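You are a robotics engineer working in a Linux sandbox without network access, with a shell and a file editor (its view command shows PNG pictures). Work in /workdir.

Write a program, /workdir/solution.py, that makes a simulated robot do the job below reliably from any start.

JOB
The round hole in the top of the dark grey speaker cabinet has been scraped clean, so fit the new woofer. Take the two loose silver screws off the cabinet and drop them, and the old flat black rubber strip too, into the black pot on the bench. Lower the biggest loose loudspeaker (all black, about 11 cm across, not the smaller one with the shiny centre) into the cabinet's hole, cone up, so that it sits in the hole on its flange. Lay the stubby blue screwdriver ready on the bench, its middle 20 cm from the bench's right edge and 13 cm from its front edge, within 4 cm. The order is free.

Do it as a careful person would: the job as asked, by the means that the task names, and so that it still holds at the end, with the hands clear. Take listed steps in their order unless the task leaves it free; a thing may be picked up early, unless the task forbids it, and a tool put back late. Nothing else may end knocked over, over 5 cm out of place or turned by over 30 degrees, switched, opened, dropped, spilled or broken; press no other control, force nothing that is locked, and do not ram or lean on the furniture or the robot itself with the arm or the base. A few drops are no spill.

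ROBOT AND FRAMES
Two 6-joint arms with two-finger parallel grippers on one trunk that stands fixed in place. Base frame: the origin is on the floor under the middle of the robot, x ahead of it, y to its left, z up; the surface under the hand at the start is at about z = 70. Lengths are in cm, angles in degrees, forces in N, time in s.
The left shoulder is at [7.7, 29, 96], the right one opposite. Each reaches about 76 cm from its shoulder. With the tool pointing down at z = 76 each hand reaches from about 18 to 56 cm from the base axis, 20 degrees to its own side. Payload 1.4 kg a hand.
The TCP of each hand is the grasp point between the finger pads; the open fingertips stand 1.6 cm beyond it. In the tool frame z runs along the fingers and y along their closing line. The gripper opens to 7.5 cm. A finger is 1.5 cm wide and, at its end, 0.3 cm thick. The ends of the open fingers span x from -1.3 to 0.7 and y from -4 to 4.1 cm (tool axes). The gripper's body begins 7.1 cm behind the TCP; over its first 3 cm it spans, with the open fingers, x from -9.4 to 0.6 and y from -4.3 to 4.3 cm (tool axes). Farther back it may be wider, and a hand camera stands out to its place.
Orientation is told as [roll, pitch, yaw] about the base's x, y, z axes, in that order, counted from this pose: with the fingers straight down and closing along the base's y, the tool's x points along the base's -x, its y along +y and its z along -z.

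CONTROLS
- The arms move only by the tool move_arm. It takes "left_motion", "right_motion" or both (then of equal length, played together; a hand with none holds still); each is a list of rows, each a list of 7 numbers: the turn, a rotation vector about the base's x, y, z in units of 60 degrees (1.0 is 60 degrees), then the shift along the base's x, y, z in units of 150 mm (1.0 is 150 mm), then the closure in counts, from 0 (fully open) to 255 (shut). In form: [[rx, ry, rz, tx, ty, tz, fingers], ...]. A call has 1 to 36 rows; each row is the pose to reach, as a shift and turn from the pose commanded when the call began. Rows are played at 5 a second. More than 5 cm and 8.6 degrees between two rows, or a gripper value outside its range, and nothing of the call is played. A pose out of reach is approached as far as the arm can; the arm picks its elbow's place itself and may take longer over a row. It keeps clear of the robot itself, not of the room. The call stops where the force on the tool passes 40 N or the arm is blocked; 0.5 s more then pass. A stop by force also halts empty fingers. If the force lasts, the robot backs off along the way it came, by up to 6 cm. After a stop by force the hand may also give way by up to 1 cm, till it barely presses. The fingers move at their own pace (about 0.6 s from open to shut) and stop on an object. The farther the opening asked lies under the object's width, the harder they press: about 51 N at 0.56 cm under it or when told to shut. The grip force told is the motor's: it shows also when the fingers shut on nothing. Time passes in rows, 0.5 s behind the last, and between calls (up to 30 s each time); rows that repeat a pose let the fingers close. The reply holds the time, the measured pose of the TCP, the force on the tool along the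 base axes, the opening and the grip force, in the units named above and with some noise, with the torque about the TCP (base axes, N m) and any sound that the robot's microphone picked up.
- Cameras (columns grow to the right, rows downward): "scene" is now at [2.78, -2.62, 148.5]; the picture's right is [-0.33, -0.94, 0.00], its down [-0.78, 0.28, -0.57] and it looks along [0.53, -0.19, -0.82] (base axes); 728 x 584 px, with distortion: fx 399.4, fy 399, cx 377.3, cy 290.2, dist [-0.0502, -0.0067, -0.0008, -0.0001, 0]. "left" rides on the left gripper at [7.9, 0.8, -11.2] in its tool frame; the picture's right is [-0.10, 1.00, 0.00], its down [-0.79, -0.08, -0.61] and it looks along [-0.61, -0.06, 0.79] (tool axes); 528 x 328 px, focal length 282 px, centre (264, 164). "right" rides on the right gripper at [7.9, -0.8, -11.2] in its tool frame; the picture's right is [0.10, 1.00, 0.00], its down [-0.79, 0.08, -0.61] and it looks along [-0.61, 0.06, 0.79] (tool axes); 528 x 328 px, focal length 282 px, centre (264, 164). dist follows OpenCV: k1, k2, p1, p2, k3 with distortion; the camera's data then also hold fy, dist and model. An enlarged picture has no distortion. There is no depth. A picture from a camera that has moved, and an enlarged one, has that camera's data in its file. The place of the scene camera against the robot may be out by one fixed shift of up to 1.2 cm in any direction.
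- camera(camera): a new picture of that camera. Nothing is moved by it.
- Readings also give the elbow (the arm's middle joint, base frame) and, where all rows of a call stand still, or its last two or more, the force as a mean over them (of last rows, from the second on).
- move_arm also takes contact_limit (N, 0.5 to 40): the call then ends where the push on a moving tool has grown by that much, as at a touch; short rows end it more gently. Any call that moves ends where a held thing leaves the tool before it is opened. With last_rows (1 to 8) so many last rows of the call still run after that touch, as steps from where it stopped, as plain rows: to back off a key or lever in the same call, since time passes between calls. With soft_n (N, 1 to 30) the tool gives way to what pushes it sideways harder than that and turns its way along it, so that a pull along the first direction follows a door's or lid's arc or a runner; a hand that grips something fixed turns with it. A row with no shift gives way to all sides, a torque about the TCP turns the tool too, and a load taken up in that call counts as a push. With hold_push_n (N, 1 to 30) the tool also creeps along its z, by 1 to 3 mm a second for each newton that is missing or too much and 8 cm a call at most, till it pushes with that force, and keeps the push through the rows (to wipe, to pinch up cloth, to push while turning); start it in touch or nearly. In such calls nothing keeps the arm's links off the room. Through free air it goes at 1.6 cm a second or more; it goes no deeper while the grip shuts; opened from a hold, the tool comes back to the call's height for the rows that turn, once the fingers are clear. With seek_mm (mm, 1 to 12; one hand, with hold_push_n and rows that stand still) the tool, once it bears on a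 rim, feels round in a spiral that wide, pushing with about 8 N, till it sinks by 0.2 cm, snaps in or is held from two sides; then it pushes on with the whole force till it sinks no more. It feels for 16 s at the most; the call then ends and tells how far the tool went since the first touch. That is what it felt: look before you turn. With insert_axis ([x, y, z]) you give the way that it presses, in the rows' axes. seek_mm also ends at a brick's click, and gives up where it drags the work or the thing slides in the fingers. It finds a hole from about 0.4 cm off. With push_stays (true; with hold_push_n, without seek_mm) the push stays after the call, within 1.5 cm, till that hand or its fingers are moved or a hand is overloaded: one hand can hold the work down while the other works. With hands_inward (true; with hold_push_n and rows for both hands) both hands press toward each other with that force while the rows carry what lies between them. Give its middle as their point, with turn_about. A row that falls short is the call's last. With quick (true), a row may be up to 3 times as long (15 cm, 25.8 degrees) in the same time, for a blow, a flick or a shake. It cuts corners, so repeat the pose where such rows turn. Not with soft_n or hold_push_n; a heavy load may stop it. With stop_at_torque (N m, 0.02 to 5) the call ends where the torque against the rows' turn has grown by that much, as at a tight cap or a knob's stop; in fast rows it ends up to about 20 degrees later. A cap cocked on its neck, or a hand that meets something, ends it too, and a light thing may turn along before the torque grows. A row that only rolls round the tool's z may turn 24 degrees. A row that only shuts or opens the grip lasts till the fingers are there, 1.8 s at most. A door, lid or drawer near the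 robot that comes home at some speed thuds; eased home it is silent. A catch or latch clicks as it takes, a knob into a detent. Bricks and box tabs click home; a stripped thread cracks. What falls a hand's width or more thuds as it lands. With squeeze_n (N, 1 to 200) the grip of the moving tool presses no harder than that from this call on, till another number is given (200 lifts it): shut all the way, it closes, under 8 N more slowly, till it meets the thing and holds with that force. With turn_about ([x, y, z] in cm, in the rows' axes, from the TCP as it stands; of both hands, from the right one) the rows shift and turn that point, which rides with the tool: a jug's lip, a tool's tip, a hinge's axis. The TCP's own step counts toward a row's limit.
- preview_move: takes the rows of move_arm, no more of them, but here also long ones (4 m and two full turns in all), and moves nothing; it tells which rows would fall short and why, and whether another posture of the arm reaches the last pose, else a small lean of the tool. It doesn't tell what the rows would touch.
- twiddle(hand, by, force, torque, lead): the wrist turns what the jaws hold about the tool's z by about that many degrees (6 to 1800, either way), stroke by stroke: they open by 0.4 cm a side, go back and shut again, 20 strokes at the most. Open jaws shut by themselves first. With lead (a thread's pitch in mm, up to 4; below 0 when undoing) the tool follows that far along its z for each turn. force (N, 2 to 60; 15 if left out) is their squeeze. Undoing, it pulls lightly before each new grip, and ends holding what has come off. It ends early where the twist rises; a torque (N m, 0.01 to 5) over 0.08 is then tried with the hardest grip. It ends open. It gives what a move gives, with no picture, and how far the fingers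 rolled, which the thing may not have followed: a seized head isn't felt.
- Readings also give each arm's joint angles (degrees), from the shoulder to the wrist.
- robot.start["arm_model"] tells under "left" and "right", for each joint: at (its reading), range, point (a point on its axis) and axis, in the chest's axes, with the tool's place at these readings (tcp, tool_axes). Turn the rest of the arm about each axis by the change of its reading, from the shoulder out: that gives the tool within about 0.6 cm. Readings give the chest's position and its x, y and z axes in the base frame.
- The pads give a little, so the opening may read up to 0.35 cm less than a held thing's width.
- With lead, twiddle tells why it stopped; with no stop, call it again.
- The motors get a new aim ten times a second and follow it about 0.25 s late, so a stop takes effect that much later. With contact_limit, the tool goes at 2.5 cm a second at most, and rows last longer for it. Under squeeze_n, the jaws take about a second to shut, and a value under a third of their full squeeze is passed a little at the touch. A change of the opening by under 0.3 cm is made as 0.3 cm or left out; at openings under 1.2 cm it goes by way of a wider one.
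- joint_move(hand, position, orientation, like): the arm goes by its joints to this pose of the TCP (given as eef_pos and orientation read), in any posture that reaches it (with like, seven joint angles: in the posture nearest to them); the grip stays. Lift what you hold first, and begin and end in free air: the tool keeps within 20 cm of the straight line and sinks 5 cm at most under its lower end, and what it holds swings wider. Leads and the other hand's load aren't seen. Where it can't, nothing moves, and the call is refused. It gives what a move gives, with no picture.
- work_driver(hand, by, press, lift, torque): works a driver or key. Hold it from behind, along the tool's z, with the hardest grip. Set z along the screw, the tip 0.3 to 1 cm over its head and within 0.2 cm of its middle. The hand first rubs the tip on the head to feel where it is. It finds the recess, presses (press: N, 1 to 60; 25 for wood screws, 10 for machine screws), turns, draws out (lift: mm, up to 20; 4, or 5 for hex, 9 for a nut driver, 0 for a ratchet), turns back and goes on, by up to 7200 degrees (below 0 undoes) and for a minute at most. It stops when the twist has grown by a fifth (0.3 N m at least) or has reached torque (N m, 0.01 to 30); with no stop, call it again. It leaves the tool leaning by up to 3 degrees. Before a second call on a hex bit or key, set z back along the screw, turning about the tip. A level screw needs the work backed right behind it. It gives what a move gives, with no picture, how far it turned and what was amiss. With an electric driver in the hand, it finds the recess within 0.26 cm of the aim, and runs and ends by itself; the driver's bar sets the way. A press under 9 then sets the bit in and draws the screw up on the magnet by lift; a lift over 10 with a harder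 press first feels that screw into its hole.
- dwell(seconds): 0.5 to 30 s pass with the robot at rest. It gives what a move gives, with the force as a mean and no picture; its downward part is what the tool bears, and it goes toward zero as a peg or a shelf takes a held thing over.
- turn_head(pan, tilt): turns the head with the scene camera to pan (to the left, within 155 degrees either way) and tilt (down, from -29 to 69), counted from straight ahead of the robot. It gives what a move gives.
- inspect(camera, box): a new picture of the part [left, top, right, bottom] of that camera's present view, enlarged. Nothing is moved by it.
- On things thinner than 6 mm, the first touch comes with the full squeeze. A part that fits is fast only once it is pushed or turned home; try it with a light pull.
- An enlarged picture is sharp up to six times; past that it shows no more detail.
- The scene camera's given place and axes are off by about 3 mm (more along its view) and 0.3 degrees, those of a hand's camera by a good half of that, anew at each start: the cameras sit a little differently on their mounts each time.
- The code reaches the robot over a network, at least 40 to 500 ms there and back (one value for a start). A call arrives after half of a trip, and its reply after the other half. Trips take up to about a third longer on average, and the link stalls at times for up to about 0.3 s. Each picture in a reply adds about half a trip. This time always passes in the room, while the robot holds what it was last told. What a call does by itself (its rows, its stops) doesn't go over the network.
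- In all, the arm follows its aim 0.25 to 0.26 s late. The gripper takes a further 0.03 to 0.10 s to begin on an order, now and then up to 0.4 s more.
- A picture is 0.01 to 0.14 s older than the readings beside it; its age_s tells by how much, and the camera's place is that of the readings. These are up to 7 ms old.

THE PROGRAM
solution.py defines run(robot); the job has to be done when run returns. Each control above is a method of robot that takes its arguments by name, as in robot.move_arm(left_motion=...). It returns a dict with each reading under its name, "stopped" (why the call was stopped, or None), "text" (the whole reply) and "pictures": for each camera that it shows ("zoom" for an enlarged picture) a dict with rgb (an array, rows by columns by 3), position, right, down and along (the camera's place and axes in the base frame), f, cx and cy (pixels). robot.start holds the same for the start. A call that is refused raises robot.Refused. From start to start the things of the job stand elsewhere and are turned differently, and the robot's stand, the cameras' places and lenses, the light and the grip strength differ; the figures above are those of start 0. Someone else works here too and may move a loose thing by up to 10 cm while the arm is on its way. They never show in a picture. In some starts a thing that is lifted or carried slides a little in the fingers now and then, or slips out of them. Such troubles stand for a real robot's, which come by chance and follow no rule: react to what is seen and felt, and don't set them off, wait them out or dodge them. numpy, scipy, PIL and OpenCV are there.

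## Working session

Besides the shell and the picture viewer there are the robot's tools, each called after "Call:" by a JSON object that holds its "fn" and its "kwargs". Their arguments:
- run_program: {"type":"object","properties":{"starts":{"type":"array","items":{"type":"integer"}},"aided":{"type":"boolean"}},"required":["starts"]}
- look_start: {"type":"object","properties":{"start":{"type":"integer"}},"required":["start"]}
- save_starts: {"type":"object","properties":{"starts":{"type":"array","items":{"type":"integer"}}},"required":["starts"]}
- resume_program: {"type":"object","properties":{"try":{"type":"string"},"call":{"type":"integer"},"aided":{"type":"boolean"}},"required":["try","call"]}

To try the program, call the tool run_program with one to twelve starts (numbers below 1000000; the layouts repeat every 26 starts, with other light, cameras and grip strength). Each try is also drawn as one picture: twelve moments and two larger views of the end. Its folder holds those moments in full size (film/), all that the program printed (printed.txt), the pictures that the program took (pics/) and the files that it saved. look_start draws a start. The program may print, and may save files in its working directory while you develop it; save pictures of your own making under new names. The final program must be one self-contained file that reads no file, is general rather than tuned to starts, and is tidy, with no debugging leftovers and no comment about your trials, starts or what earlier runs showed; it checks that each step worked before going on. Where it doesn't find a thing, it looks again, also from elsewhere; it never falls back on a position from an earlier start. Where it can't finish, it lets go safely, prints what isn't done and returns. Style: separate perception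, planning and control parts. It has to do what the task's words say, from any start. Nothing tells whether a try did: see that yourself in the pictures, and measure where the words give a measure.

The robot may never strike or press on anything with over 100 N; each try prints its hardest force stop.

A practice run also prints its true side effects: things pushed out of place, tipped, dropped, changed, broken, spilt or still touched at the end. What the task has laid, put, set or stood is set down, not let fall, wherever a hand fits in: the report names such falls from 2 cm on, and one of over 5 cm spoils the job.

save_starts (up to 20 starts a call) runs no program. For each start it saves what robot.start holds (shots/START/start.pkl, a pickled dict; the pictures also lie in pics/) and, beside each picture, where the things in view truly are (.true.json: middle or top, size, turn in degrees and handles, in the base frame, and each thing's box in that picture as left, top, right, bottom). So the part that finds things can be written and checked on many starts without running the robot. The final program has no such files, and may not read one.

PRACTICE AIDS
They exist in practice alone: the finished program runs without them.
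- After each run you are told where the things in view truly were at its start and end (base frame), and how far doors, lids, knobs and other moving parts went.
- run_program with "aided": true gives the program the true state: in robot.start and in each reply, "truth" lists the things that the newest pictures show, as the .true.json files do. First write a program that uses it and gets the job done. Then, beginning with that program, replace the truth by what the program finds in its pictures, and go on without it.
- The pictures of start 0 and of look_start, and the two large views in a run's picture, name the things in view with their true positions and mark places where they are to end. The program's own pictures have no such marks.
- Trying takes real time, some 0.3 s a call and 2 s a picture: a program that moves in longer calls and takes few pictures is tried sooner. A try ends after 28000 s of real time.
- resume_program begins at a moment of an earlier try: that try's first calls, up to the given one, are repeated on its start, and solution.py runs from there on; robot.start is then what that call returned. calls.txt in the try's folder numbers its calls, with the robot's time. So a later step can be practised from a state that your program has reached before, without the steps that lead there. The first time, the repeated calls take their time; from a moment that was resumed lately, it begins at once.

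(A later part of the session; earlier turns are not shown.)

```bash
cd /workdir && cmp solution.py dev/final_v3.py && wc solution.py && ls runs | tail -20 && cat dev/x13.py | head -60 && cat dev/hook.py && cat dev/build.sh
```

```text
 1806 10157 86199 solution.py
064_start418
064_start422
065_start139
065_start149
065_start170
065_start188
065_start327
065_start334
066_start424
066_start425
066_start426
066_start427
066_start428
066_start429
066_start430
066_start431
066_start432
066_start433
066_start448
066_start449
_CFG=[(c,12) for c in (0,4,-4,0,7,-7,0,4,-4,0,2,-2)]
def run(robot):
    w=Worker(robot); s=Strip(w); w.survey('pot','strip'); sc=w.scene
    hand,grip=cheapest(pinching_options(sc,sc.poses['strip'],(0,)),'x')
    for cant,sq in _CFG:
        _n[0]=0
        s.grip=tool_at(np.zeros(3),grip.R@turn('x',cant)); arm=s.arm=w.ready(hand); d=np.zeros(3); f=0
        try:
            try: g=s.close_in(PINCH_GAP)
            except Failed: w.survey('strip'); continue
            sc.poses['strip']=Pose.level(at_height(s.origin.p,sc.poses['strip'].p[2]),s.origin.yaw)
            arm.move(g.shifted(2*UP),.3); arm.touch(); B=arm.pose; arm.open(1.8); arm.touch(); d=B.local(arm.pose.p); w.rig.look(hand)
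            arm.grip(1.7,sq); gap=arm.gap; P=arm.pose; arm.lift(6); arm.shift(3*UP,1); arm.move(P.shifted(1*UP),.4,tries=1)
            _p('RES',cant,'ok',gap,arm.gap,d[1:]); arm.open(2.5); arm.lift(5)
        except Failed as e:
            _p('RES',cant,'BAD',str(e)[-22:],d[1:]); arm.holding=False; s.let_go()
        arm.play(np.zeros((1,6)),squeeze_n=200)
# ---- development hook
import sys as _sys, functools as _ft, time as _time
_sys.path.insert(0,'/workdir/dev')
np.set_printoptions(precision=2,suppress=True,linewidth=200)
_log=open('log.txt','w'); _n=[0]; _T={}; _rig=[None]
def _p(*a): print(*a,file=_log,flush=True)
def _f(x):
    if isinstance(x,Pose): return f'<{x.p} y{x.yaw:.0f} t{x.tilt:.1f}>'
    if isinstance(x,Pattern): return [k for k,v in globals().items() if isinstance(v,Pattern) and v.probes is x.probes][0]
    if isinstance(x,View): return x.camera
    if isinstance(x,Screw): return f'S{x.head if x.upright else _f(x.lying)}'
    if isinstance(x,list) and len(x)>6: return _f(x[len(x)//2])
    if isinstance(x,(list,tuple)): return '('+' '.join(map(_f,x))+')'
    if isinstance(x,np.ndarray) and x.shape==(3,3): return f'az{bearing(x[:,2]):.0f}/{np.degrees(np.arccos(np.clip(-x[2,2],-1,1))):.0f}'
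    if isinstance(x,float): return f'{x:.2f}'
    return str(x) if x is None or isinstance(x,(str,int,np.ndarray,np.bool_)) else '.'
def _wrap(f,name):
    @_ft.wraps(f)
    def g(*a,**k):
        if name.startswith('Worker'): _p('##',name)
        try: r=f(*a,**k)
        except Failed as e: _p('  !!',name,e); raise
        if hasattr(r,'__next__') and not name.startswith('Worker'): _S.clear(); r=list(r); _p('  ',name,_f(a[1]),'->',len(r),_f(r[:3]),np.array(_S[:3])); return iter(r)
        if not name.startswith('Worker'): _p('  ',name,_f(a),'->',_f(r))
        return r
    return g
for _k in list(globals()):
    if _k.startswith(('find_','sight_','screws_on')) or _k in('fit_ring','fit_held_woofer','fit_woofer','bench_yaw','confirm','hole_filling'): globals()[_k]=_wrap(globals()[_k],_k)
for _C in (Step,IntoPot,Screws,Strip,Woofer,Screwdriver):
  for _k,_v in list(vars(_C).items()):
    if _k in('done','take','put','let_go','set_down','release','push'): setattr(_C,_k,_wrap(_v,'Worker.'+_C.__name__+'.'+_k))
_fin=Step.finish
def _finish(self):
    r=_fin(self); b=self.scene.bench
    _p('#### FINISHED',self.name,r,self.rig.readings['time_s'],'goal',b.point(DRIVER_PLACE) if len(b.edges)==2 else None,'yaw',b.yaw); return r
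Step.finish=_finish
_S=[]
_ch=cheapest
def cheapest(o,what):
    o=list(o); _p('   plan',what,_f(min(o,key=lambda x:x[0],default=None))); return _ch(o,what)
_run=run
def run(robot):
    global camera_shift
    if robot.start['time_s']>1:
        camera_shift=lambda *a:np.zeros(3); robot.start['pictures']={h:robot.camera(camera=h)['pictures'][h] for h in SIDE}
    try: _run(robot)
    except SystemExit: print('CUT')
_call=Rig.call
def _c(self,control,**a):
    if _n[0]>420: raise SystemExit
    _rig[0]=self; _n[0]+=1; r=_call(self,control,**a)
    if control=='move_arm':
        h='left' if 'left_motion' in a else 'right'; P=self.arms[h].pose; m=a[h+'_motion']
        _p(f'   [{_n[0]}] {h[0]} {len(m)}r',np.array(m[-1][3:6])*15,'->',P.p,_f(P.R),'F',r[h+'_ft_force'],'gap',r[h+'_finger_gap'],r['stopped'] or '',*(['q',r[h+'_joint angles']] if r['stopped'] else []),*[k for k in a if 'motion' not in k],*[l for l in r['text'].split('\n') if 'sound' in l.lower() or 'leant' in l or 'out of reach' in l])
    else:
        _p(f'   [{_n[0]}]',control,a.get('camera',''))
        for t in r.get('truth') or []:
            if any(w in t['name'] for w in('screw','strip','four-inch','pot','subwoofer')) and 'centre' in t:
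                v=(t['centre'],t.get('yaw'),t.get('tilt'))
                if v not in _T.setdefault(t['name'],[v]): _p('       TRUE',t['name'],*v)
                _T[t['name']].append(v)
    return r
Rig.call=_c
#!/bin/bash
# build.sh [hook.py] : joins the parts; with a hook, appends it for development; ONLY="Strip," picks steps
cd /workdir; python3 - "$@" <<'Q'
import glob,sys,os
s='\n\n'.join(open(f).read() for f in sorted(glob.glob('src/[0-9]*.py')))
open('dev/main.py','w').write(s)
if sys.argv[1:]: s=s.replace('        yield Pose(weight.sum(0)','        _S.append(scores[k, i, j]); yield Pose(weight.sum(0)')
if os.environ.get('ONLY'): s=s.replace('(Screws, Strip, Woofer, Screwdriver)','('+os.environ['ONLY']+')')
open('solution.py','w').write(s+''.join('\n\n'+open(f).read() for f in sys.argv[1:]))
Q
```

```bash
cd /workdir && sed -n 1,700p solution.py
```

```text
"""Fit a woofer into a speaker cabinet and tidy the bench.

Lengths are in cm and angles in degrees, in the robot's base frame. The head
camera finds the things; before each grasp the hand's own camera measures them
again, so that errors in the arm's readings cancel out.

Parts: geometry, perception, planning, control, skills, the job.
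"""
from contextlib import suppress
from copy import copy
from dataclasses import dataclass, field, replace
from functools import lru_cache
from itertools import islice, product, takewhile

import cv2
import numpy as np
from scipy import ndimage
from scipy.optimize import least_squares
from scipy.spatial.transform import Rotation

# Sizes of the things.
BENCH_Z = 70.0
CABINET_Z = BENCH_Z + 16.9           # the top panel; its frame is at the hole, x along the long side
CABINET_X = (-8.15, 12.9)
CABINET_HALF_WIDTH = 8.55
CABINET_FEET = [(x, y) for x in (-6.45, 11.05) for y in (-6.85, 6.85)]
FOOT_RADIUS, FOOT_HEIGHT = 1.6, 2.6
HOLE_RING = 5.54                     # radius of the pale ring round the hole
PILOT_HOLES = 4.3                    # the four of them are so far from the hole's middle along x and y
POT_Z, POT_RING = BENCH_Z + 8.5, 5.1
WOOFER_HEIGHT = 4.8                  # its frame is on top of the flange, x through an ear
WOOFER_RADIUS, MAGNET_RADIUS, EAR_RADIUS, EYELET_RADIUS = 5.65, 3.4, 6.65, 6.05
TOPPLED_Z, TOPPLED_TILT = BENCH_Z + 5.3, 60  # of that frame when it lies on its side
DRIVER_RADIUS, DRIVER_HANDLE = 1.65, -2.4   # its frame is at its middle, x toward the blade
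SCREW_RADIUS, SCREW_HEAD = 0.3, 1.3  # heights of the head's middle when it lies and when it stands

EDGES = {"front edge": 0, "right edge": 90}     # the bench's edges, with the way from each onto the bench


class Failed(Exception):
    """A step did not work out; it may be tried again."""


# --------------------------------------------------------------------------
# Geometry
# --------------------------------------------------------------------------

UP = np.array([0.0, 0.0, 1.0])


def turn(axis, degrees):
    return Rotation.from_euler(axis, degrees, degrees=True).as_matrix()


def heading(degrees):
    return np.array([np.cos(np.radians(degrees)), np.sin(np.radians(degrees)), 0.0])


def bearing(vector):
    return float(np.degrees(np.arctan2(vector[1], vector[0])))


def wrap(degrees, period=360.0):
    return (degrees + period / 2) % period - period / 2


def length(vector):
    return np.linalg.norm(vector, axis=-1)


def unit(vector):
    return vector / length(vector)[..., None]


def at_height(point, z):
    return np.array([point[0], point[1], z], float)


def circle(radius, count):
    return radius * np.array([heading(360 * k / count) for k in range(count)])


@dataclass(frozen=True, eq=False)
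class Pose:
    """A place p and the axes R (as columns) of a frame."""
    p: np.ndarray
    R: np.ndarray

    @staticmethod
    def level(point, yaw=0.0):
        return Pose(np.array(point, float), turn("z", yaw))

    @property
    def yaw(self):
        return bearing(self.R[:, 0])

    @property
    def tilt(self):
        return float(np.degrees(np.arccos(np.clip(self.R[2, 2], -1, 1))))

    def apply(self, points):
        return np.asarray(points, float) @ self.R.T + self.p

    def local(self, points):
        return (np.asarray(points, float) - self.p) @ self.R

    def __matmul__(self, other):
        return Pose(self.apply(other.p), self.R @ other.R)

    def inverse(self):
        return Pose(-self.p @ self.R, self.R.T)

    def shifted(self, shift):
        return Pose(self.p + shift, self.R)

    def moved(self, step):
        """This pose after a step: a rotation vector in degrees, then a shift."""
        return Pose(self.p + step[3:], Rotation.from_rotvec(step[:3], degrees=True).as_matrix() @ self.R)

    def step_to(self, other):
        return np.r_[Rotation.from_matrix(other.R @ self.R.T).as_rotvec(degrees=True), other.p - self.p]


def tool_axes(azimuth, lean, roll=0.0):
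    """Axes of a tool that leans from straight down toward azimuth, then rolls about its fingers."""
    return turn("z", azimuth) @ turn("y", 180 - lean) @ turn("z", roll)


@dataclass(frozen=True, eq=False)
class Block:
    """An upright box whose top is centred on frame, widened all round by radius."""
    frame: Pose
    half_size: tuple = (0.0, 0.0)
    radius: float = 0.0
    depth: float = 200.0

    def distance(self, points):
        local = self.frame.local(points)
        beyond = abs(local[..., :2]) - self.half_size
        aside = length(beyond.clip(0)) + beyond.max(-1).clip(max=0) - self.radius
        above = np.maximum(local[..., 2], -self.depth - local[..., 2])
        return np.hypot(aside.clip(0), above.clip(0)) + np.maximum(aside, above).clip(max=0)


# --------------------------------------------------------------------------
# The robot's shape and kinematics. A solid is a pair (points, radius): their
# hull, thickened by the radius. A posture is the six joint angles: swing,
# shoulder, elbow, wrist pitch, wrist yaw, roll.
# --------------------------------------------------------------------------

SIDE = {"left": 1, "right": -1}
EYE = np.array([3.0, 0.0, 148.0])
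PLATE = Block(Pose.level((4.8, 0.0, 86.2)), (12.0, 43.0), depth=5.4)     # the arms stand on it
PLATE_POINTS = PLATE.frame.apply(list(product((-12, 0, 12), np.linspace(-43, 43, 23), (0, -PLATE.depth))))
# The straighter the elbow, the worse the arm follows its orders; so it stays well short of its true limit.
JOINT_LIMITS = np.array([(-148, 148), (-88, 118), (30, 175), (-88, 88), (-88, 88), (-118, 118)], float)
STEADY_ELBOW = 60
SHOULDER_OFFSET, UPPER_ARM, FOREARM, FOREARM_CRANK, WRIST_LINK = 2.0, 26.4, 25.22, 13.76, 7.4
WRIST = np.array([-4.4, 0.0, -16.63])      # these three in the tool frame
CAMERA = np.array([7.9, 0.0, -11.2])
FINGERTIP = np.array([0.0, 0.0, 1.6])
# The outline of an open finger, as the hand's camera sees it.
FINGER_OUTLINE = np.array([(-3.75, 3.75, -3), (-2.57, 3.75, -1.2), (-1.43, 3.75, 0.8), (0.6, 3.75, 1.64),
                           (0.6, 4.07, 1.64), (0.6, 4.5, -1), (0.6, 5.51, -3.4), (0.6, 6.14, -5), (0.6, 6.11, -6.2)])
GRIPPER_BODY = np.array(list(product(np.linspace(-9.4, 0.6, 5), (-4.5, 0, 4.5), (-7.1, -10.0))))


def shoulder(hand):
    return np.array([6.0, 30.0 * SIDE[hand], 96.0])


def posture(hand, pose):
    """The posture for a tool pose; out of reach, the elbow comes out beyond its limit."""
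    wrist = pose.apply(WRIST) - shoulder(hand)
    swing = bearing(wrist)
    pitch, yaw, roll = Rotation.from_matrix(turn("z", -swing) @ pose.R @ turn("y", -90)).as_euler("YZX")
    out = length(wrist[:2]) - SHOULDER_OFFSET - WRIST_LINK * np.cos(pitch)
    up = wrist[2] + WRIST_LINK * np.sin(pitch)
    bend = np.arccos(np.clip((out ** 2 + up ** 2 - UPPER_ARM ** 2 - FOREARM ** 2) / (2 * UPPER_ARM * FOREARM), -1, 1))
    lift = np.arctan2(out, up) - np.arctan2(FOREARM * np.sin(bend), UPPER_ARM + FOREARM * np.cos(bend))
    return (np.degrees([0, lift, bend, pitch - lift - bend, yaw, roll])
            + (swing, 0, FOREARM_CRANK, 90 - FOREARM_CRANK, 0, 0))


def joint_margin(angles):
    return min((angles - JOINT_LIMITS[:, 0]).min(), (JOINT_LIMITS[:, 1] - angles).min())


def skeleton(hand, angles):
    """The places of the joints in a posture, and the tool's pose."""
    swing, lift, elbow, pitch, yaw, roll = angles
    slopes = np.radians([90, lift, lift + elbow - FOREARM_CRANK, lift + elbow + pitch])[:, None]
    links = np.c_[[SHOULDER_OFFSET, UPPER_ARM, FOREARM, WRIST_LINK]]
    joints = shoulder(hand) + np.cumsum(links * (np.sin(slopes) * heading(swing) + np.cos(slopes) * UP), 0)
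    axes = (turn("z", swing) @ turn("YZX", (lift + elbow + pitch - 90, yaw, roll)) @ turn("y", 90))
    return joints, Pose(joints[-1] - axes @ WRIST, axes)


def bent(hand, pose, rotation):
    """The tool's pose once the wrist has given way by the rotation."""
    pivot = skeleton(hand, posture(hand, pose))[0][2]
    return Pose(pivot, rotation) @ pose.shifted(-pivot)


@lru_cache
def finger_points(gap, side):
    """Points on the edges of one wedge-shaped finger, in the tool frame."""
    points = []
    for z in (1.6, 0.8, 0.0, -0.8, -2.0, -3.4, -4.8, -6.2):
        thickness = np.interp(-z, (-1.6, 0.8, 6.2), (0.3, 0.7, 2.6))
        for x, y in product(np.linspace(0.6, z - 2.0, 3), (0, thickness)):
            points.append((x, side * (gap / 2 + y), z))
    return np.array(points)


def finger_solids(tool, gap):
    return [(tool.apply(finger_points(gap, side)), 0.1) for side in (-1, 1)]


def arm_solids(joints, tool):
    """The gripper's body, the camera, the gripper's motor, the wrist, the wrist's motor and the forearm."""
    outward = np.cross(unit(joints[3] - joints[2]), heading(bearing(joints[3] - joints[0]) + 90))
    return [(tool.apply(GRIPPER_BODY), 0.2),
            (tool.apply([CAMERA, CAMERA - (4, 0, 1)]), 2.2),
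            (tool.apply([WRIST + (0, 0, 4.5)]), 3.2),
            (np.linspace(joints[2], joints[3], 3), 4.3),
            (joints[3] + np.outer((4, 7.5), outward), 3.9),
            (np.linspace(joints[1], joints[2], 6), 4.0)]


# --------------------------------------------------------------------------
# Perception: from pictures to poses
# --------------------------------------------------------------------------

LIGHT, COOL, GREEN = range(3)   # channels: log brightness, log blue over red, log green over red


class View:
    """A picture with its camera. Whatever lies behind the given solids is masked out.

    doubts tells by how much things may seem tilted, and too high or low,
    because the camera is not quite where it is said to be.
    """

    def __init__(self, camera, picture, solids=(), doubts=(0, 0)):
        self.camera = camera
        self.tilt_doubt, self.height_doubt = doubts
        self.origin = np.array(picture["position"], float)
        self.axes = np.array([picture[name] for name in ("right", "down", "along")], float)
        self.focal = np.array([picture["f"], picture.get("fy", picture["f"])])
        self.centre = np.array([picture["cx"], picture["cy"]])
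        self.distortion = np.array(picture.get("dist", np.zeros(5)), float)
        self.rgb = np.asarray(picture["rgb"], np.float32)
        self.size = np.array(self.rgb.shape[1::-1])
        self.hidden = np.zeros(self.rgb.shape[:2], np.uint8)
        for points, radius in solids:
            pixels = self.project(points[:, None] + circle(radius, 8) @ self.axes).reshape(-1, 2)
            pixels = pixels[np.isfinite(pixels[:, 0])].clip(-30000, 30000)
            if len(pixels) > 2:
                cv2.fillConvexPoly(self.hidden, cv2.convexHull(pixels.astype(np.int32)), 1)

    def project(self, points):
        """Pixels of points; NaN for those behind the camera."""
        x, y, z = np.moveaxis((np.asarray(points, float) - self.origin) @ self.axes.T, -1, 0)
        z = np.where(z > 0.5, z, np.nan)
        x, y = x / z, y / z
        k1, k2, p1, p2, k3 = self.distortion
        r2 = np.minimum(x * x + y * y, 2.5)
        radial = 1 + r2 * (k1 + r2 * (k2 + r2 * k3))
        bent = (x * radial + 2 * p1 * x * y + p2 * (r2 + 2 * x * x),
                y * radial + 2 * p2 * x * y + p1 * (r2 + 2 * y * y))
        return np.stack(bent, -1) * self.focal + self.centre

    def onto(self, point, z):
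        """Where the line of sight to point is at height z."""
        return self.origin + (point - self.origin) * (z - self.origin[2]) / (point[2] - self.origin[2])

    def scale(self, point):
        """Pixels per cm at point."""
        return self.focal[0] / max((point - self.origin) @ self.axes[2], 1.0)

    def unmasked(self):
        view = copy(self)
        view.hidden = np.zeros_like(self.hidden)
        return view

    def channels(self, blur):
        red, green, blue = np.moveaxis(cv2.GaussianBlur(self.rgb, (0, 0), max(blur, 0.5)) + 6, -1, 0)
        image = np.log(np.dstack([(red + green + blue) / 3, blue / red, green / red]))
        image[self.hidden > 0] = np.nan
        return image

    def plan(self, frame, reach, cell):
        """The channels on a square grid in the xy plane of frame, indexed [x, y], and the grid's points."""
        steps = cell * np.arange(-round(reach / cell), round(reach / cell) + 1)
        points = frame.apply(np.stack(np.meshgrid(steps, steps, [0.0], indexing="ij"), -1)[:, :, 0])
        return sample(self.channels(0.4 * cell * self.scale(frame.p)), self.project(points)), points


def sample(image, pixels):
    """Values of image at a two-dimensional array of pixels; NaN outside it."""
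    pixels = np.nan_to_num(pixels, nan=-9.0).clip(-9, 9999).astype(np.float32)
    return cv2.remap(image, pixels, None, cv2.INTER_LINEAR, borderValue=(np.nan,) * 3)


def camera_shift(view, tool):
    """How far a hand's camera is from its stated place, in the tool's axes, as the open fingers' outline shows."""
    image, shift = view.channels(0.7), np.zeros(3)
    corners = tool.apply([FINGER_OUTLINE * (1, side, 1) for side in (-1, 1)])
    outline = np.linspace(corners[:, :-1], corners[:, 1:], 10)[1:-1]
    normals = unit(np.gradient(view.project(outline), axis=0)).reshape(-1, 2)[:, ::-1] * (1, -1)
    for step in (0.08, 0.015):
        shifts = shift + step * np.array(list(product(range(-9, 10), range(-9, 10), range(-24, 25))))
        pixels = view.project(outline.reshape(-1, 3) - (shifts @ view.axes)[:, None])
        contrast = length(sample(image, pixels + 1.2 * normals) - sample(image, pixels - 1.2 * normals))
        shift = shifts[(np.tanh(np.nan_to_num(contrast) / 0.3).mean(1) - 0.02 * length(shifts) ** 2).argmax()]
    return shift @ view.axes @ tool.R


def woody(plan):
    """Which cells of a plan have the colour of the bench's wood."""
    warm = plan[..., COOL] < -0.2
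    hue = plan[..., GREEN] - 0.3 * plan[..., COOL]
    usual = hue[warm & (abs(hue) < 0.12)]
    return warm & (abs(hue - (np.median(usual) if usual.size else 0)) < 0.06)


@dataclass(frozen=True)
class Pattern:
    """How a thing looks in a plane, at height z if the plane is level.

    A probe is (channel, contrast, spot, places beside it): the spot differs from
    all those places by the contrast. The look repeats after a turn by period.
    bare is the width of a square about the thing, and its least share of wood.
    """
    z: float
    period: float
    probes: list
    least_score: float = 0.6
    cell: float = 0.25
    bare: tuple = (16, 0.4)


def ring_pattern(z, radius):
    return Pattern(z, 0, [(LIGHT, 0.3, radius * u, [(radius - 0.9) * u, (radius + 0.9) * u])
                          for u in circle(1, 28)[:, :2]]
                   + [(LIGHT, 0.7, radius * u, [0.6 * radius * u]) for u in circle(1, 20)[:, :2]], 0.5)


def screw_pattern(channel, contrast, least_score):
    """The head at the origin, the shank along x."""
    return Pattern(CABINET_Z + SCREW_RADIUS, 360,
                   [(channel, contrast, (0, y), [(0, -0.58), (0, 0.58), (-0.6, 0)]) for y in (-0.18, 0, 0.18)]
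                   + [(channel, 0.7 * contrast, (x, 0), [(x, -0.4), (x, 0.4)]) for x in (0.55, 0.7, 0.85)],
< truncated lines 355-412 >
...se = length(points - points[i, j]) < max(0.8 * margin * cell, 1.3)
        turns = wrap(yaws - yaws[k], pattern.period or 360)
        weight = (scores[:, close] - scores[k, i, j] + 0.08).clip(0) * (abs(turns) < 30)[:, None]
        weight /= weight.sum()
        yield Pose(weight.sum(0) @ points[close], frame.R @ turn("z", yaws[k] + weight.sum(1) @ turns))
        scores[:, close] = 0


def find_on_bench(view, pattern, near, reach, area=None, yaws=None):
    """Level poses at which the pattern shows with bare wood about it; best first."""
    def allowed(plan, points):
        width, share = pattern.bare
        wood, seen = (ndimage.uniform_filter(cells.astype(float), round(width / pattern.cell))
                      for cells in (woody(plan), np.isfinite(plan[..., LIGHT])))
        return (wood > share * seen) & (area(points) if area else True)

    return match(view, pattern, Pose.level(at_height(near, pattern.z)), reach, allowed, yaws=yaws)


@dataclass
class Bench:
    """The direction from the bench's front to its back, and a point on each edge seen so far."""
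    yaw: float = 0.0
    edges: dict = field(default_factory=dict)

    def inward(self, edge):
        return heading(self.yaw + EDGES[edge])

    def holds(self, points, margin):
        return np.all([(points - point) @ self.inward(edge) > margin for edge, point in self.edges.items()], axis=0)

    def point(self, distances):
        """The point at the given distances from the edges."""
        return BENCH_Z * UP + sum((self.edges[edge] @ self.inward(edge) + distance) * self.inward(edge)
                                  for edge, distance in distances.items())


def bench_yaw(view, near):
    """The direction from the robot across the bench, square to the wood's grain."""
    plan, _ = view.plan(Pose.level(at_height(near, BENCH_Z)), 22, 0.2)
    bare = ndimage.binary_erosion(ndimage.median_filter(woody(plan), 5), iterations=5)
    slope_x, slope_y = np.gradient(plan[..., LIGHT])
    slopes = np.nan_to_num(slope_x + 1j * slope_y)[bare]
    return float(np.degrees(np.angle(np.sum(slopes ** 2 / (abs(slopes) + 0.01)))) / 2)


def find_edge(view, near, inward, reach):
    """A pose on the straight line where the wood's warm colour ends, x pointing onto the wood; or None."""
    best, best_support, cell = None, 9.0, 0.25
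    for yaw in bearing(inward) + np.arange(-6, 6.1, 0.75):
        plan, points = view.plan(Pose.level(at_height(near, BENCH_Z), yaw), reach, cell)
        band = cv2.blur(np.nan_to_num(plan), (7, 3))
        unseen = ndimage.maximum_filter(np.isnan(plan[..., COOL]), (17, 7))
        wood = np.roll(ndimage.uniform_filter(woody(plan).astype(float), (12, 7)), -8, 0) > 0.7
        sharp, lasting = (np.roll(band, cells, 0) - np.roll(band, -cells, 0) for cells in (2, 7))
        step = np.minimum(sharp[..., COOL] + 0.15 * abs(sharp[..., LIGHT]), 2 * lasting[..., COOL])
        votes = (1.7 * np.tanh(step / 0.15).clip(0) - 0.7) * (wood & ~unseen)
        row = 15 + votes[15:-15].sum(1).argmax()
        if votes[row].sum() * cell > best_support:
            best_support = votes[row].sum() * cell
            best = Pose.level(np.average(points[row], 0, votes[row].clip(0)), yaw)
    return best


def fit_pose(prior, errors, doubts, guess):
    """The pose that makes errors(pose) small, ignoring stray ones; doubts is how large its step from prior may be."""
    result = least_squares(lambda step: np.r_[errors(prior.moved(step)), step / doubts],
                           prior.step_to(guess), loss="soft_l1", x_scale=[5, 5, 5, 1, 1, 1], max_nfev=40)
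    return prior.moved(result.x)


def rim_likeness(inner, middle, outer):
    """By how much places are paler than the dark within, and paler or of another hue than what is without."""
    within, without = middle - inner, middle - outer
    return np.nan_to_num(np.minimum(within[..., LIGHT], without[..., LIGHT] + 0.6 * abs(without[..., COOL])))


def fit_ring(view, prior, radius, reach=1.4):
    """The pose of a pale ring that shows within reach of prior, or None."""
    scale, outward = view.scale(prior.p), circle(1, 60)
    flattening = max(abs(unit(view.origin - prior.p) @ prior.R[:, 2]), 0.15)
    image = view.channels(0.1 * scale * flattening)

    shifts = np.array(list(product(np.arange(-reach, reach, 0.16), np.arange(-reach, reach, 0.16 * flattening))))
    pose, most = None, 0
    for tilt in view.tilt_doubt * np.arange(-2, 3):
        tilted = prior.moved(np.r_[tilt * unit(np.cross(UP, view.origin - prior.p)), 0, 0, 0])
        across = (sample(image, view.project(tilted.apply(r * outward)) + scale * shifts[:, None])
                  for r in (radius - 0.8, radius, radius + 0.8))
        support = np.tanh(rim_likeness(*across) / 0.3).clip(0).sum(1)
        if support.max() >= most:
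            pose, most = tilted.shifted(shifts[support.argmax()] @ view.axes[:2]), support.max()

    for window in (1.0, 0.6, 0.4):
        offsets = np.arange(-window - 0.5, window + 0.51, 0.05)
        pixels = view.project(pose.apply(outward[:, None] * (radius + offsets)[:, None]))
        across = sample(image, pixels)
        ridge = rim_likeness(across[:, :-20], across[:, 10:-10], across[:, 20:])
        seen = ridge.max(1) > 0.12
        if seen.sum() < 22:
            return None
        weight = (ridge - 0.5 * ridge.max(1, keepdims=True)).clip(0)[seen]
        found = (np.nan_to_num(pixels[seen, 10:-10]) * weight[..., None]).sum(1) / weight.sum(1, keepdims=True)
        ring = view.project(pose.apply(radius * outward))
        normals = unit(np.roll(ring, 1, 0) - np.roll(ring, -1, 0))[seen, ::-1] * (1, -1)

        def errors(trial):
            misses = view.project(trial.apply(radius * outward[seen])) - found
            return np.nan_to_num((misses * normals).sum(1) / max(0.07 * scale, 0.55), nan=9.0)

        pose = fit_pose(prior, errors, (view.tilt_doubt, view.tilt_doubt, 0.01, 5, 5, view.height_doubt), pose)
    return pose if (abs(errors(pose)) < 1.3).sum() >= max(22, 0.7 * seen.sum()) else None


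def lies_like(pose, pattern):
    return pose.tilt < 12 and abs(pose.p[2] - pattern.z) < 3.5


def find_ring(view, pattern, radius, near, reach):
    """The pose of a pale ring within reach of the pose near, turned like it; or None."""
    for rise in (0, -view.height_doubt, view.height_doubt):
        for rough in match(view, pattern, Pose.level(at_height(near.p, pattern.z + rise), near.yaw), reach):
            pose = fit_ring(view, rough, radius)
            if pose and lies_like(pose, pattern):
                return pose
    return None


def cabinet_yaw(view, hole):
    """The turn about the hole at which the cabinet's outline and dark feet fit best."""
    image = view.channels(0.07 * view.scale(hole))
    outline = [((x, side * CABINET_HALF_WIDTH, 0.2), (0, side, 0))
               for x in np.linspace(-4, 8.5, 12) for side in (-1, 1)]
    outline += [((x, y, 0.2), (np.sign(x), 0, 0)) for x in CABINET_X for y in np.linspace(-4.5, 4.5, 12)]
    edge, outward = np.moveaxis(np.array(outline, float), 1, 0)
    feet = np.array([[(x, y, 0.3) for x, y in CABINET_FEET]])
    panel = np.nanmedian(sample(image, view.project(hole + circle(6.8, 40)[None]))[..., LIGHT])

    def score(yaw):
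        pose = Pose.level(hole, yaw)
        inside, outside = sample(image, view.project(pose.apply([edge - 0.3 * outward, edge + 0.3 * outward])))
        darkness = panel - sample(image, view.project(pose.apply(feet)))[..., LIGHT]
        return (np.nan_to_num(np.tanh(length(inside - outside) / 0.4)).mean()
                + 0.5 * np.nan_to_num(np.tanh(darkness / 0.4)).mean())

    return max(np.arange(0, 360, 1.5), key=score)


def ring_kernel(inner, outer, cell):
    steps = cell * np.arange(-round(outer / cell), round(outer / cell) + 1)
    radii = np.hypot(*np.meshgrid(steps, steps))
    kernel = ((inner <= radii) & (radii <= outer)).astype(np.float32)
    return kernel / kernel.sum()


def eyelet_spots(view, plane, grey, least_strength):
    """Places and strengths of the small pale rings on an even, grey ground in a plane."""
    cell = 0.05
    plan, points = view.unmasked().plan(plane, 10, cell)
    plan = np.nan_to_num(plan - grey, nan=2.0)
    ring, ground = ring_kernel(0.12, 0.26, cell), ring_kernel(0.34, 0.48, cell)
    around = cv2.filter2D(plan, -1, ground)
    uneven = cv2.filter2D(plan[..., LIGHT] ** 2, -1, ground) - around[..., LIGHT] ** 2
    paler = np.tanh(cv2.morphologyEx(plan[..., LIGHT], cv2.MORPH_TOPHAT, np.ones((13, 13), np.uint8)) / 0.35)
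    shape = cv2.filter2D(paler, -1, ring) - cv2.filter2D(paler, -1, ground)
    strength = (shape - 0.5 * np.sqrt(uneven.clip(0)) - length(around[..., COOL:])
                - (abs(around[..., LIGHT]) - 0.5).clip(0))
    peaks = (shape == cv2.dilate(shape, np.ones((11, 11), np.uint8))) & (strength > least_strength)
    slopes = np.stack(np.gradient(shape), -1)[peaks]
    bends = np.stack([ndimage.correlate1d(shape, (-1, 2, -1), axis) for axis in (0, 1)], -1)[peaks]
    return points[peaks] + cell * slopes / (bends + 1e-6) @ plane.R[:, :2].T, strength[peaks]


def woofer_fits(view, priors, tilt_doubt, reach, least_strength):
    """Merits and poses of the woofer near the priors, from the silver eyelets in at least three of its ears."""
    doubts = np.array([tilt_doubt, tilt_doubt, 30, 3, 3, view.height_doubt])
    middle, eyelets = priors[len(priors) // 2], circle(EYELET_RADIUS, 4)
    scale = view.scale(middle.p)
    image = view.channels(0.1 * scale)

    def colours(pose, radii):
        values = sample(image, view.project(pose.apply([circle(radius, 36) for radius in radii]))).reshape(-1, 3)
        return values[np.isfinite(values[:, LIGHT])]

    cone = colours(middle, (2.0, 3.0, 4.0))
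    if len(cone) < 30:
        return
    grey = np.median(cone, axis=0)
    spots, strengths = eyelet_spots(view, middle, grey, least_strength)
    spots, pairings = view.project(spots), {}
    for prior in priors:
        gaps = spots[:, None] - np.nan_to_num(view.project(prior.apply(eyelets)), nan=-999.0)
        for shift in gaps[length(gaps) < reach * scale]:
            merit = strengths[:, None] * (1 - (length(gaps - shift) / (0.9 * scale)) ** 2).clip(0)
            chosen = tuple(np.where(merit.max(0) > 0, merit.argmax(0), -1))
            if chosen.count(-1) <= 1 and merit.max(0).sum() > pairings.get(chosen, (0,))[0]:
                pairings[chosen] = merit.max(0).sum(), prior

    for chosen, (_, prior) in pairings.items():
        used = np.array(chosen) >= 0
        found = np.array(chosen)[used]

        def errors(trial):
            misses = view.project(trial.apply(eyelets[used])) - spots[found]
            return np.nan_to_num(misses, nan=999.0).ravel() / (0.025 * scale)

        pose = fit_pose(prior, errors, doubts, prior)
        strain = np.sum(np.r_[errors(pose) / 3, prior.step_to(pose) / doubts] ** 2)
        rim = length((colours(pose, (4.4, 5.3)) - grey) * (0.2, 1, 1))
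        yield strengths[found].sum() - 0.02 * strain - 2 * np.mean(rim > 0.2), pose


def best_fit(fits, least_merit):
    return max([(least_merit, None), *fits], key=lambda fit: fit[0])[1]


def fit_woofer(view, priors, tilt_doubt, reach=3.2):
    """The woofer's pose if it shows within reach of one of the priors, or None."""
    return best_fit(woofer_fits(view, priors, tilt_doubt, reach, 0.1), 0.4)


def toppled(pose):
    return pose.tilt > TOPPLED_TILT / 2


def fit_toppled_woofer(view, near):
    """The woofer's pose if it lies on its side with its face in view, else None."""
    priors = [Pose(view.onto(near, TOPPLED_Z), turn("yz", (TOPPLED_TILT, azimuth))) for azimuth in range(0, 360, 15)]
    facing_camera = [prior for prior in priors if prior.local(view.origin)[2] > 0]
    return best_fit((fit for prior in facing_camera for fit in woofer_fits(view, spun(prior, 45), 5, 3, 0.3)), 1.2)


def fit_held_woofer(view, prior, reach):
    """The woofer's pose within reach of prior, from where the grey of its flange ends and from its eyelets; or None."""
    scale = view.scale(prior.p)
    image, grey = view.channels(0.06 * scale), np.nanmedian(view.unmasked().plan(prior, 3, 0.2)[0], axis=(0, 1))
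    strange = np.tanh(length((image - grey) * np.float32((1, 5, 5))) ** 2)

    def outline_fit(pose, shifts):
        cone, inner, outer = (view.project(pose.apply(circle(WOOFER_RADIUS + out, 60))) + scale * shifts[:, None]
                              for out in (-1.25, -0.35, 0.35))
        contrast = np.tanh(length(sample(image, outer) - sample(image, inner)) / 0.25)
        merits = 4 * np.nan_to_num(contrast - sample(strange, cone) - sample(strange, inner), nan=0.2).mean(1)
        return merits.max(), pose.shifted(shifts[merits.argmax()] @ view.axes[:2])

    grid = np.array(list(product(np.arange(-reach, reach, 0.3), repeat=2))) * (1, 0.6)
    tilted = (prior.moved(np.r_[tilt, 0, 0, 0, 0]) for tilt in product(range(-24, 25, 6), repeat=2))
    rough = sorted((outline_fit(pose, grid) for pose in tilted), key=lambda fit: fit[0])[-3:]
    fine = [(merit + outline_fit(pose, np.zeros((1, 2)))[0], pose)
            for _, guess in rough for merit, pose in woofer_fits(view, spun(guess, 45), 3, 1.0, 0.1) if merit > 0]
    return best_fit(rough + fine, 1.0)


def hole_filling(view, cabinet):
    """The share of the cabinet's hole in which something grey shows in place of the dark inside."""
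    plan, points = view.plan(cabinet, 7.5, 0.25)
    radii = length(points - cabinet.p)
    light, cool, _ = (plan[radii < 4.3] - np.nanmedian(plan[(6.5 < radii) & (radii < 7.5)], axis=0)).T
    return np.mean((light > -0.9) & (cool > -0.3))


def spun(pose, reach):
    """The pose in steps of a turn about its z, by up to reach either way."""
    return [pose @ Pose.level((0, 0, 0), spin) for spin in range(-reach, reach + 1, 3)]


def seek_woofer(view, prior):
    """The woofer's pose where prior may be several cm out, or None."""
    fits = (fit_woofer(view, spun(prior.shifted(shift @ view.axes), 12), view.tilt_doubt)
            for shift in (np.zeros(3), *circle(3, 6)))
    return next(filter(None, fits), None)


def confirm(view, pattern, near):
    """The pose of a thing on the bench if it shows clearly in a close view, else None."""
    if pattern is not WOOFER:
        return next(find_on_bench(view, replace(pattern, least_score=0.8), near, 4), None)
    rough = next(find_on_bench(view, pattern, near, 4), None)
    pose = rough and fit_woofer(view, spun(rough, 45), view.tilt_doubt)
    if pose and pose.tilt < 12 and length(pose.p - rough.p) < 4:
        return pose
    return rough and fit_toppled_woofer(view, rough.p)


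@dataclass(frozen=True, eq=False)
class Screw:
    """A screw, in the cabinet's frame. Standing on its tip, it looks as if it lay with its tip toward the camera."""
    lying: Pose         # its middle if it lies, with x along it
    head: np.ndarray    # its head if it stands
```

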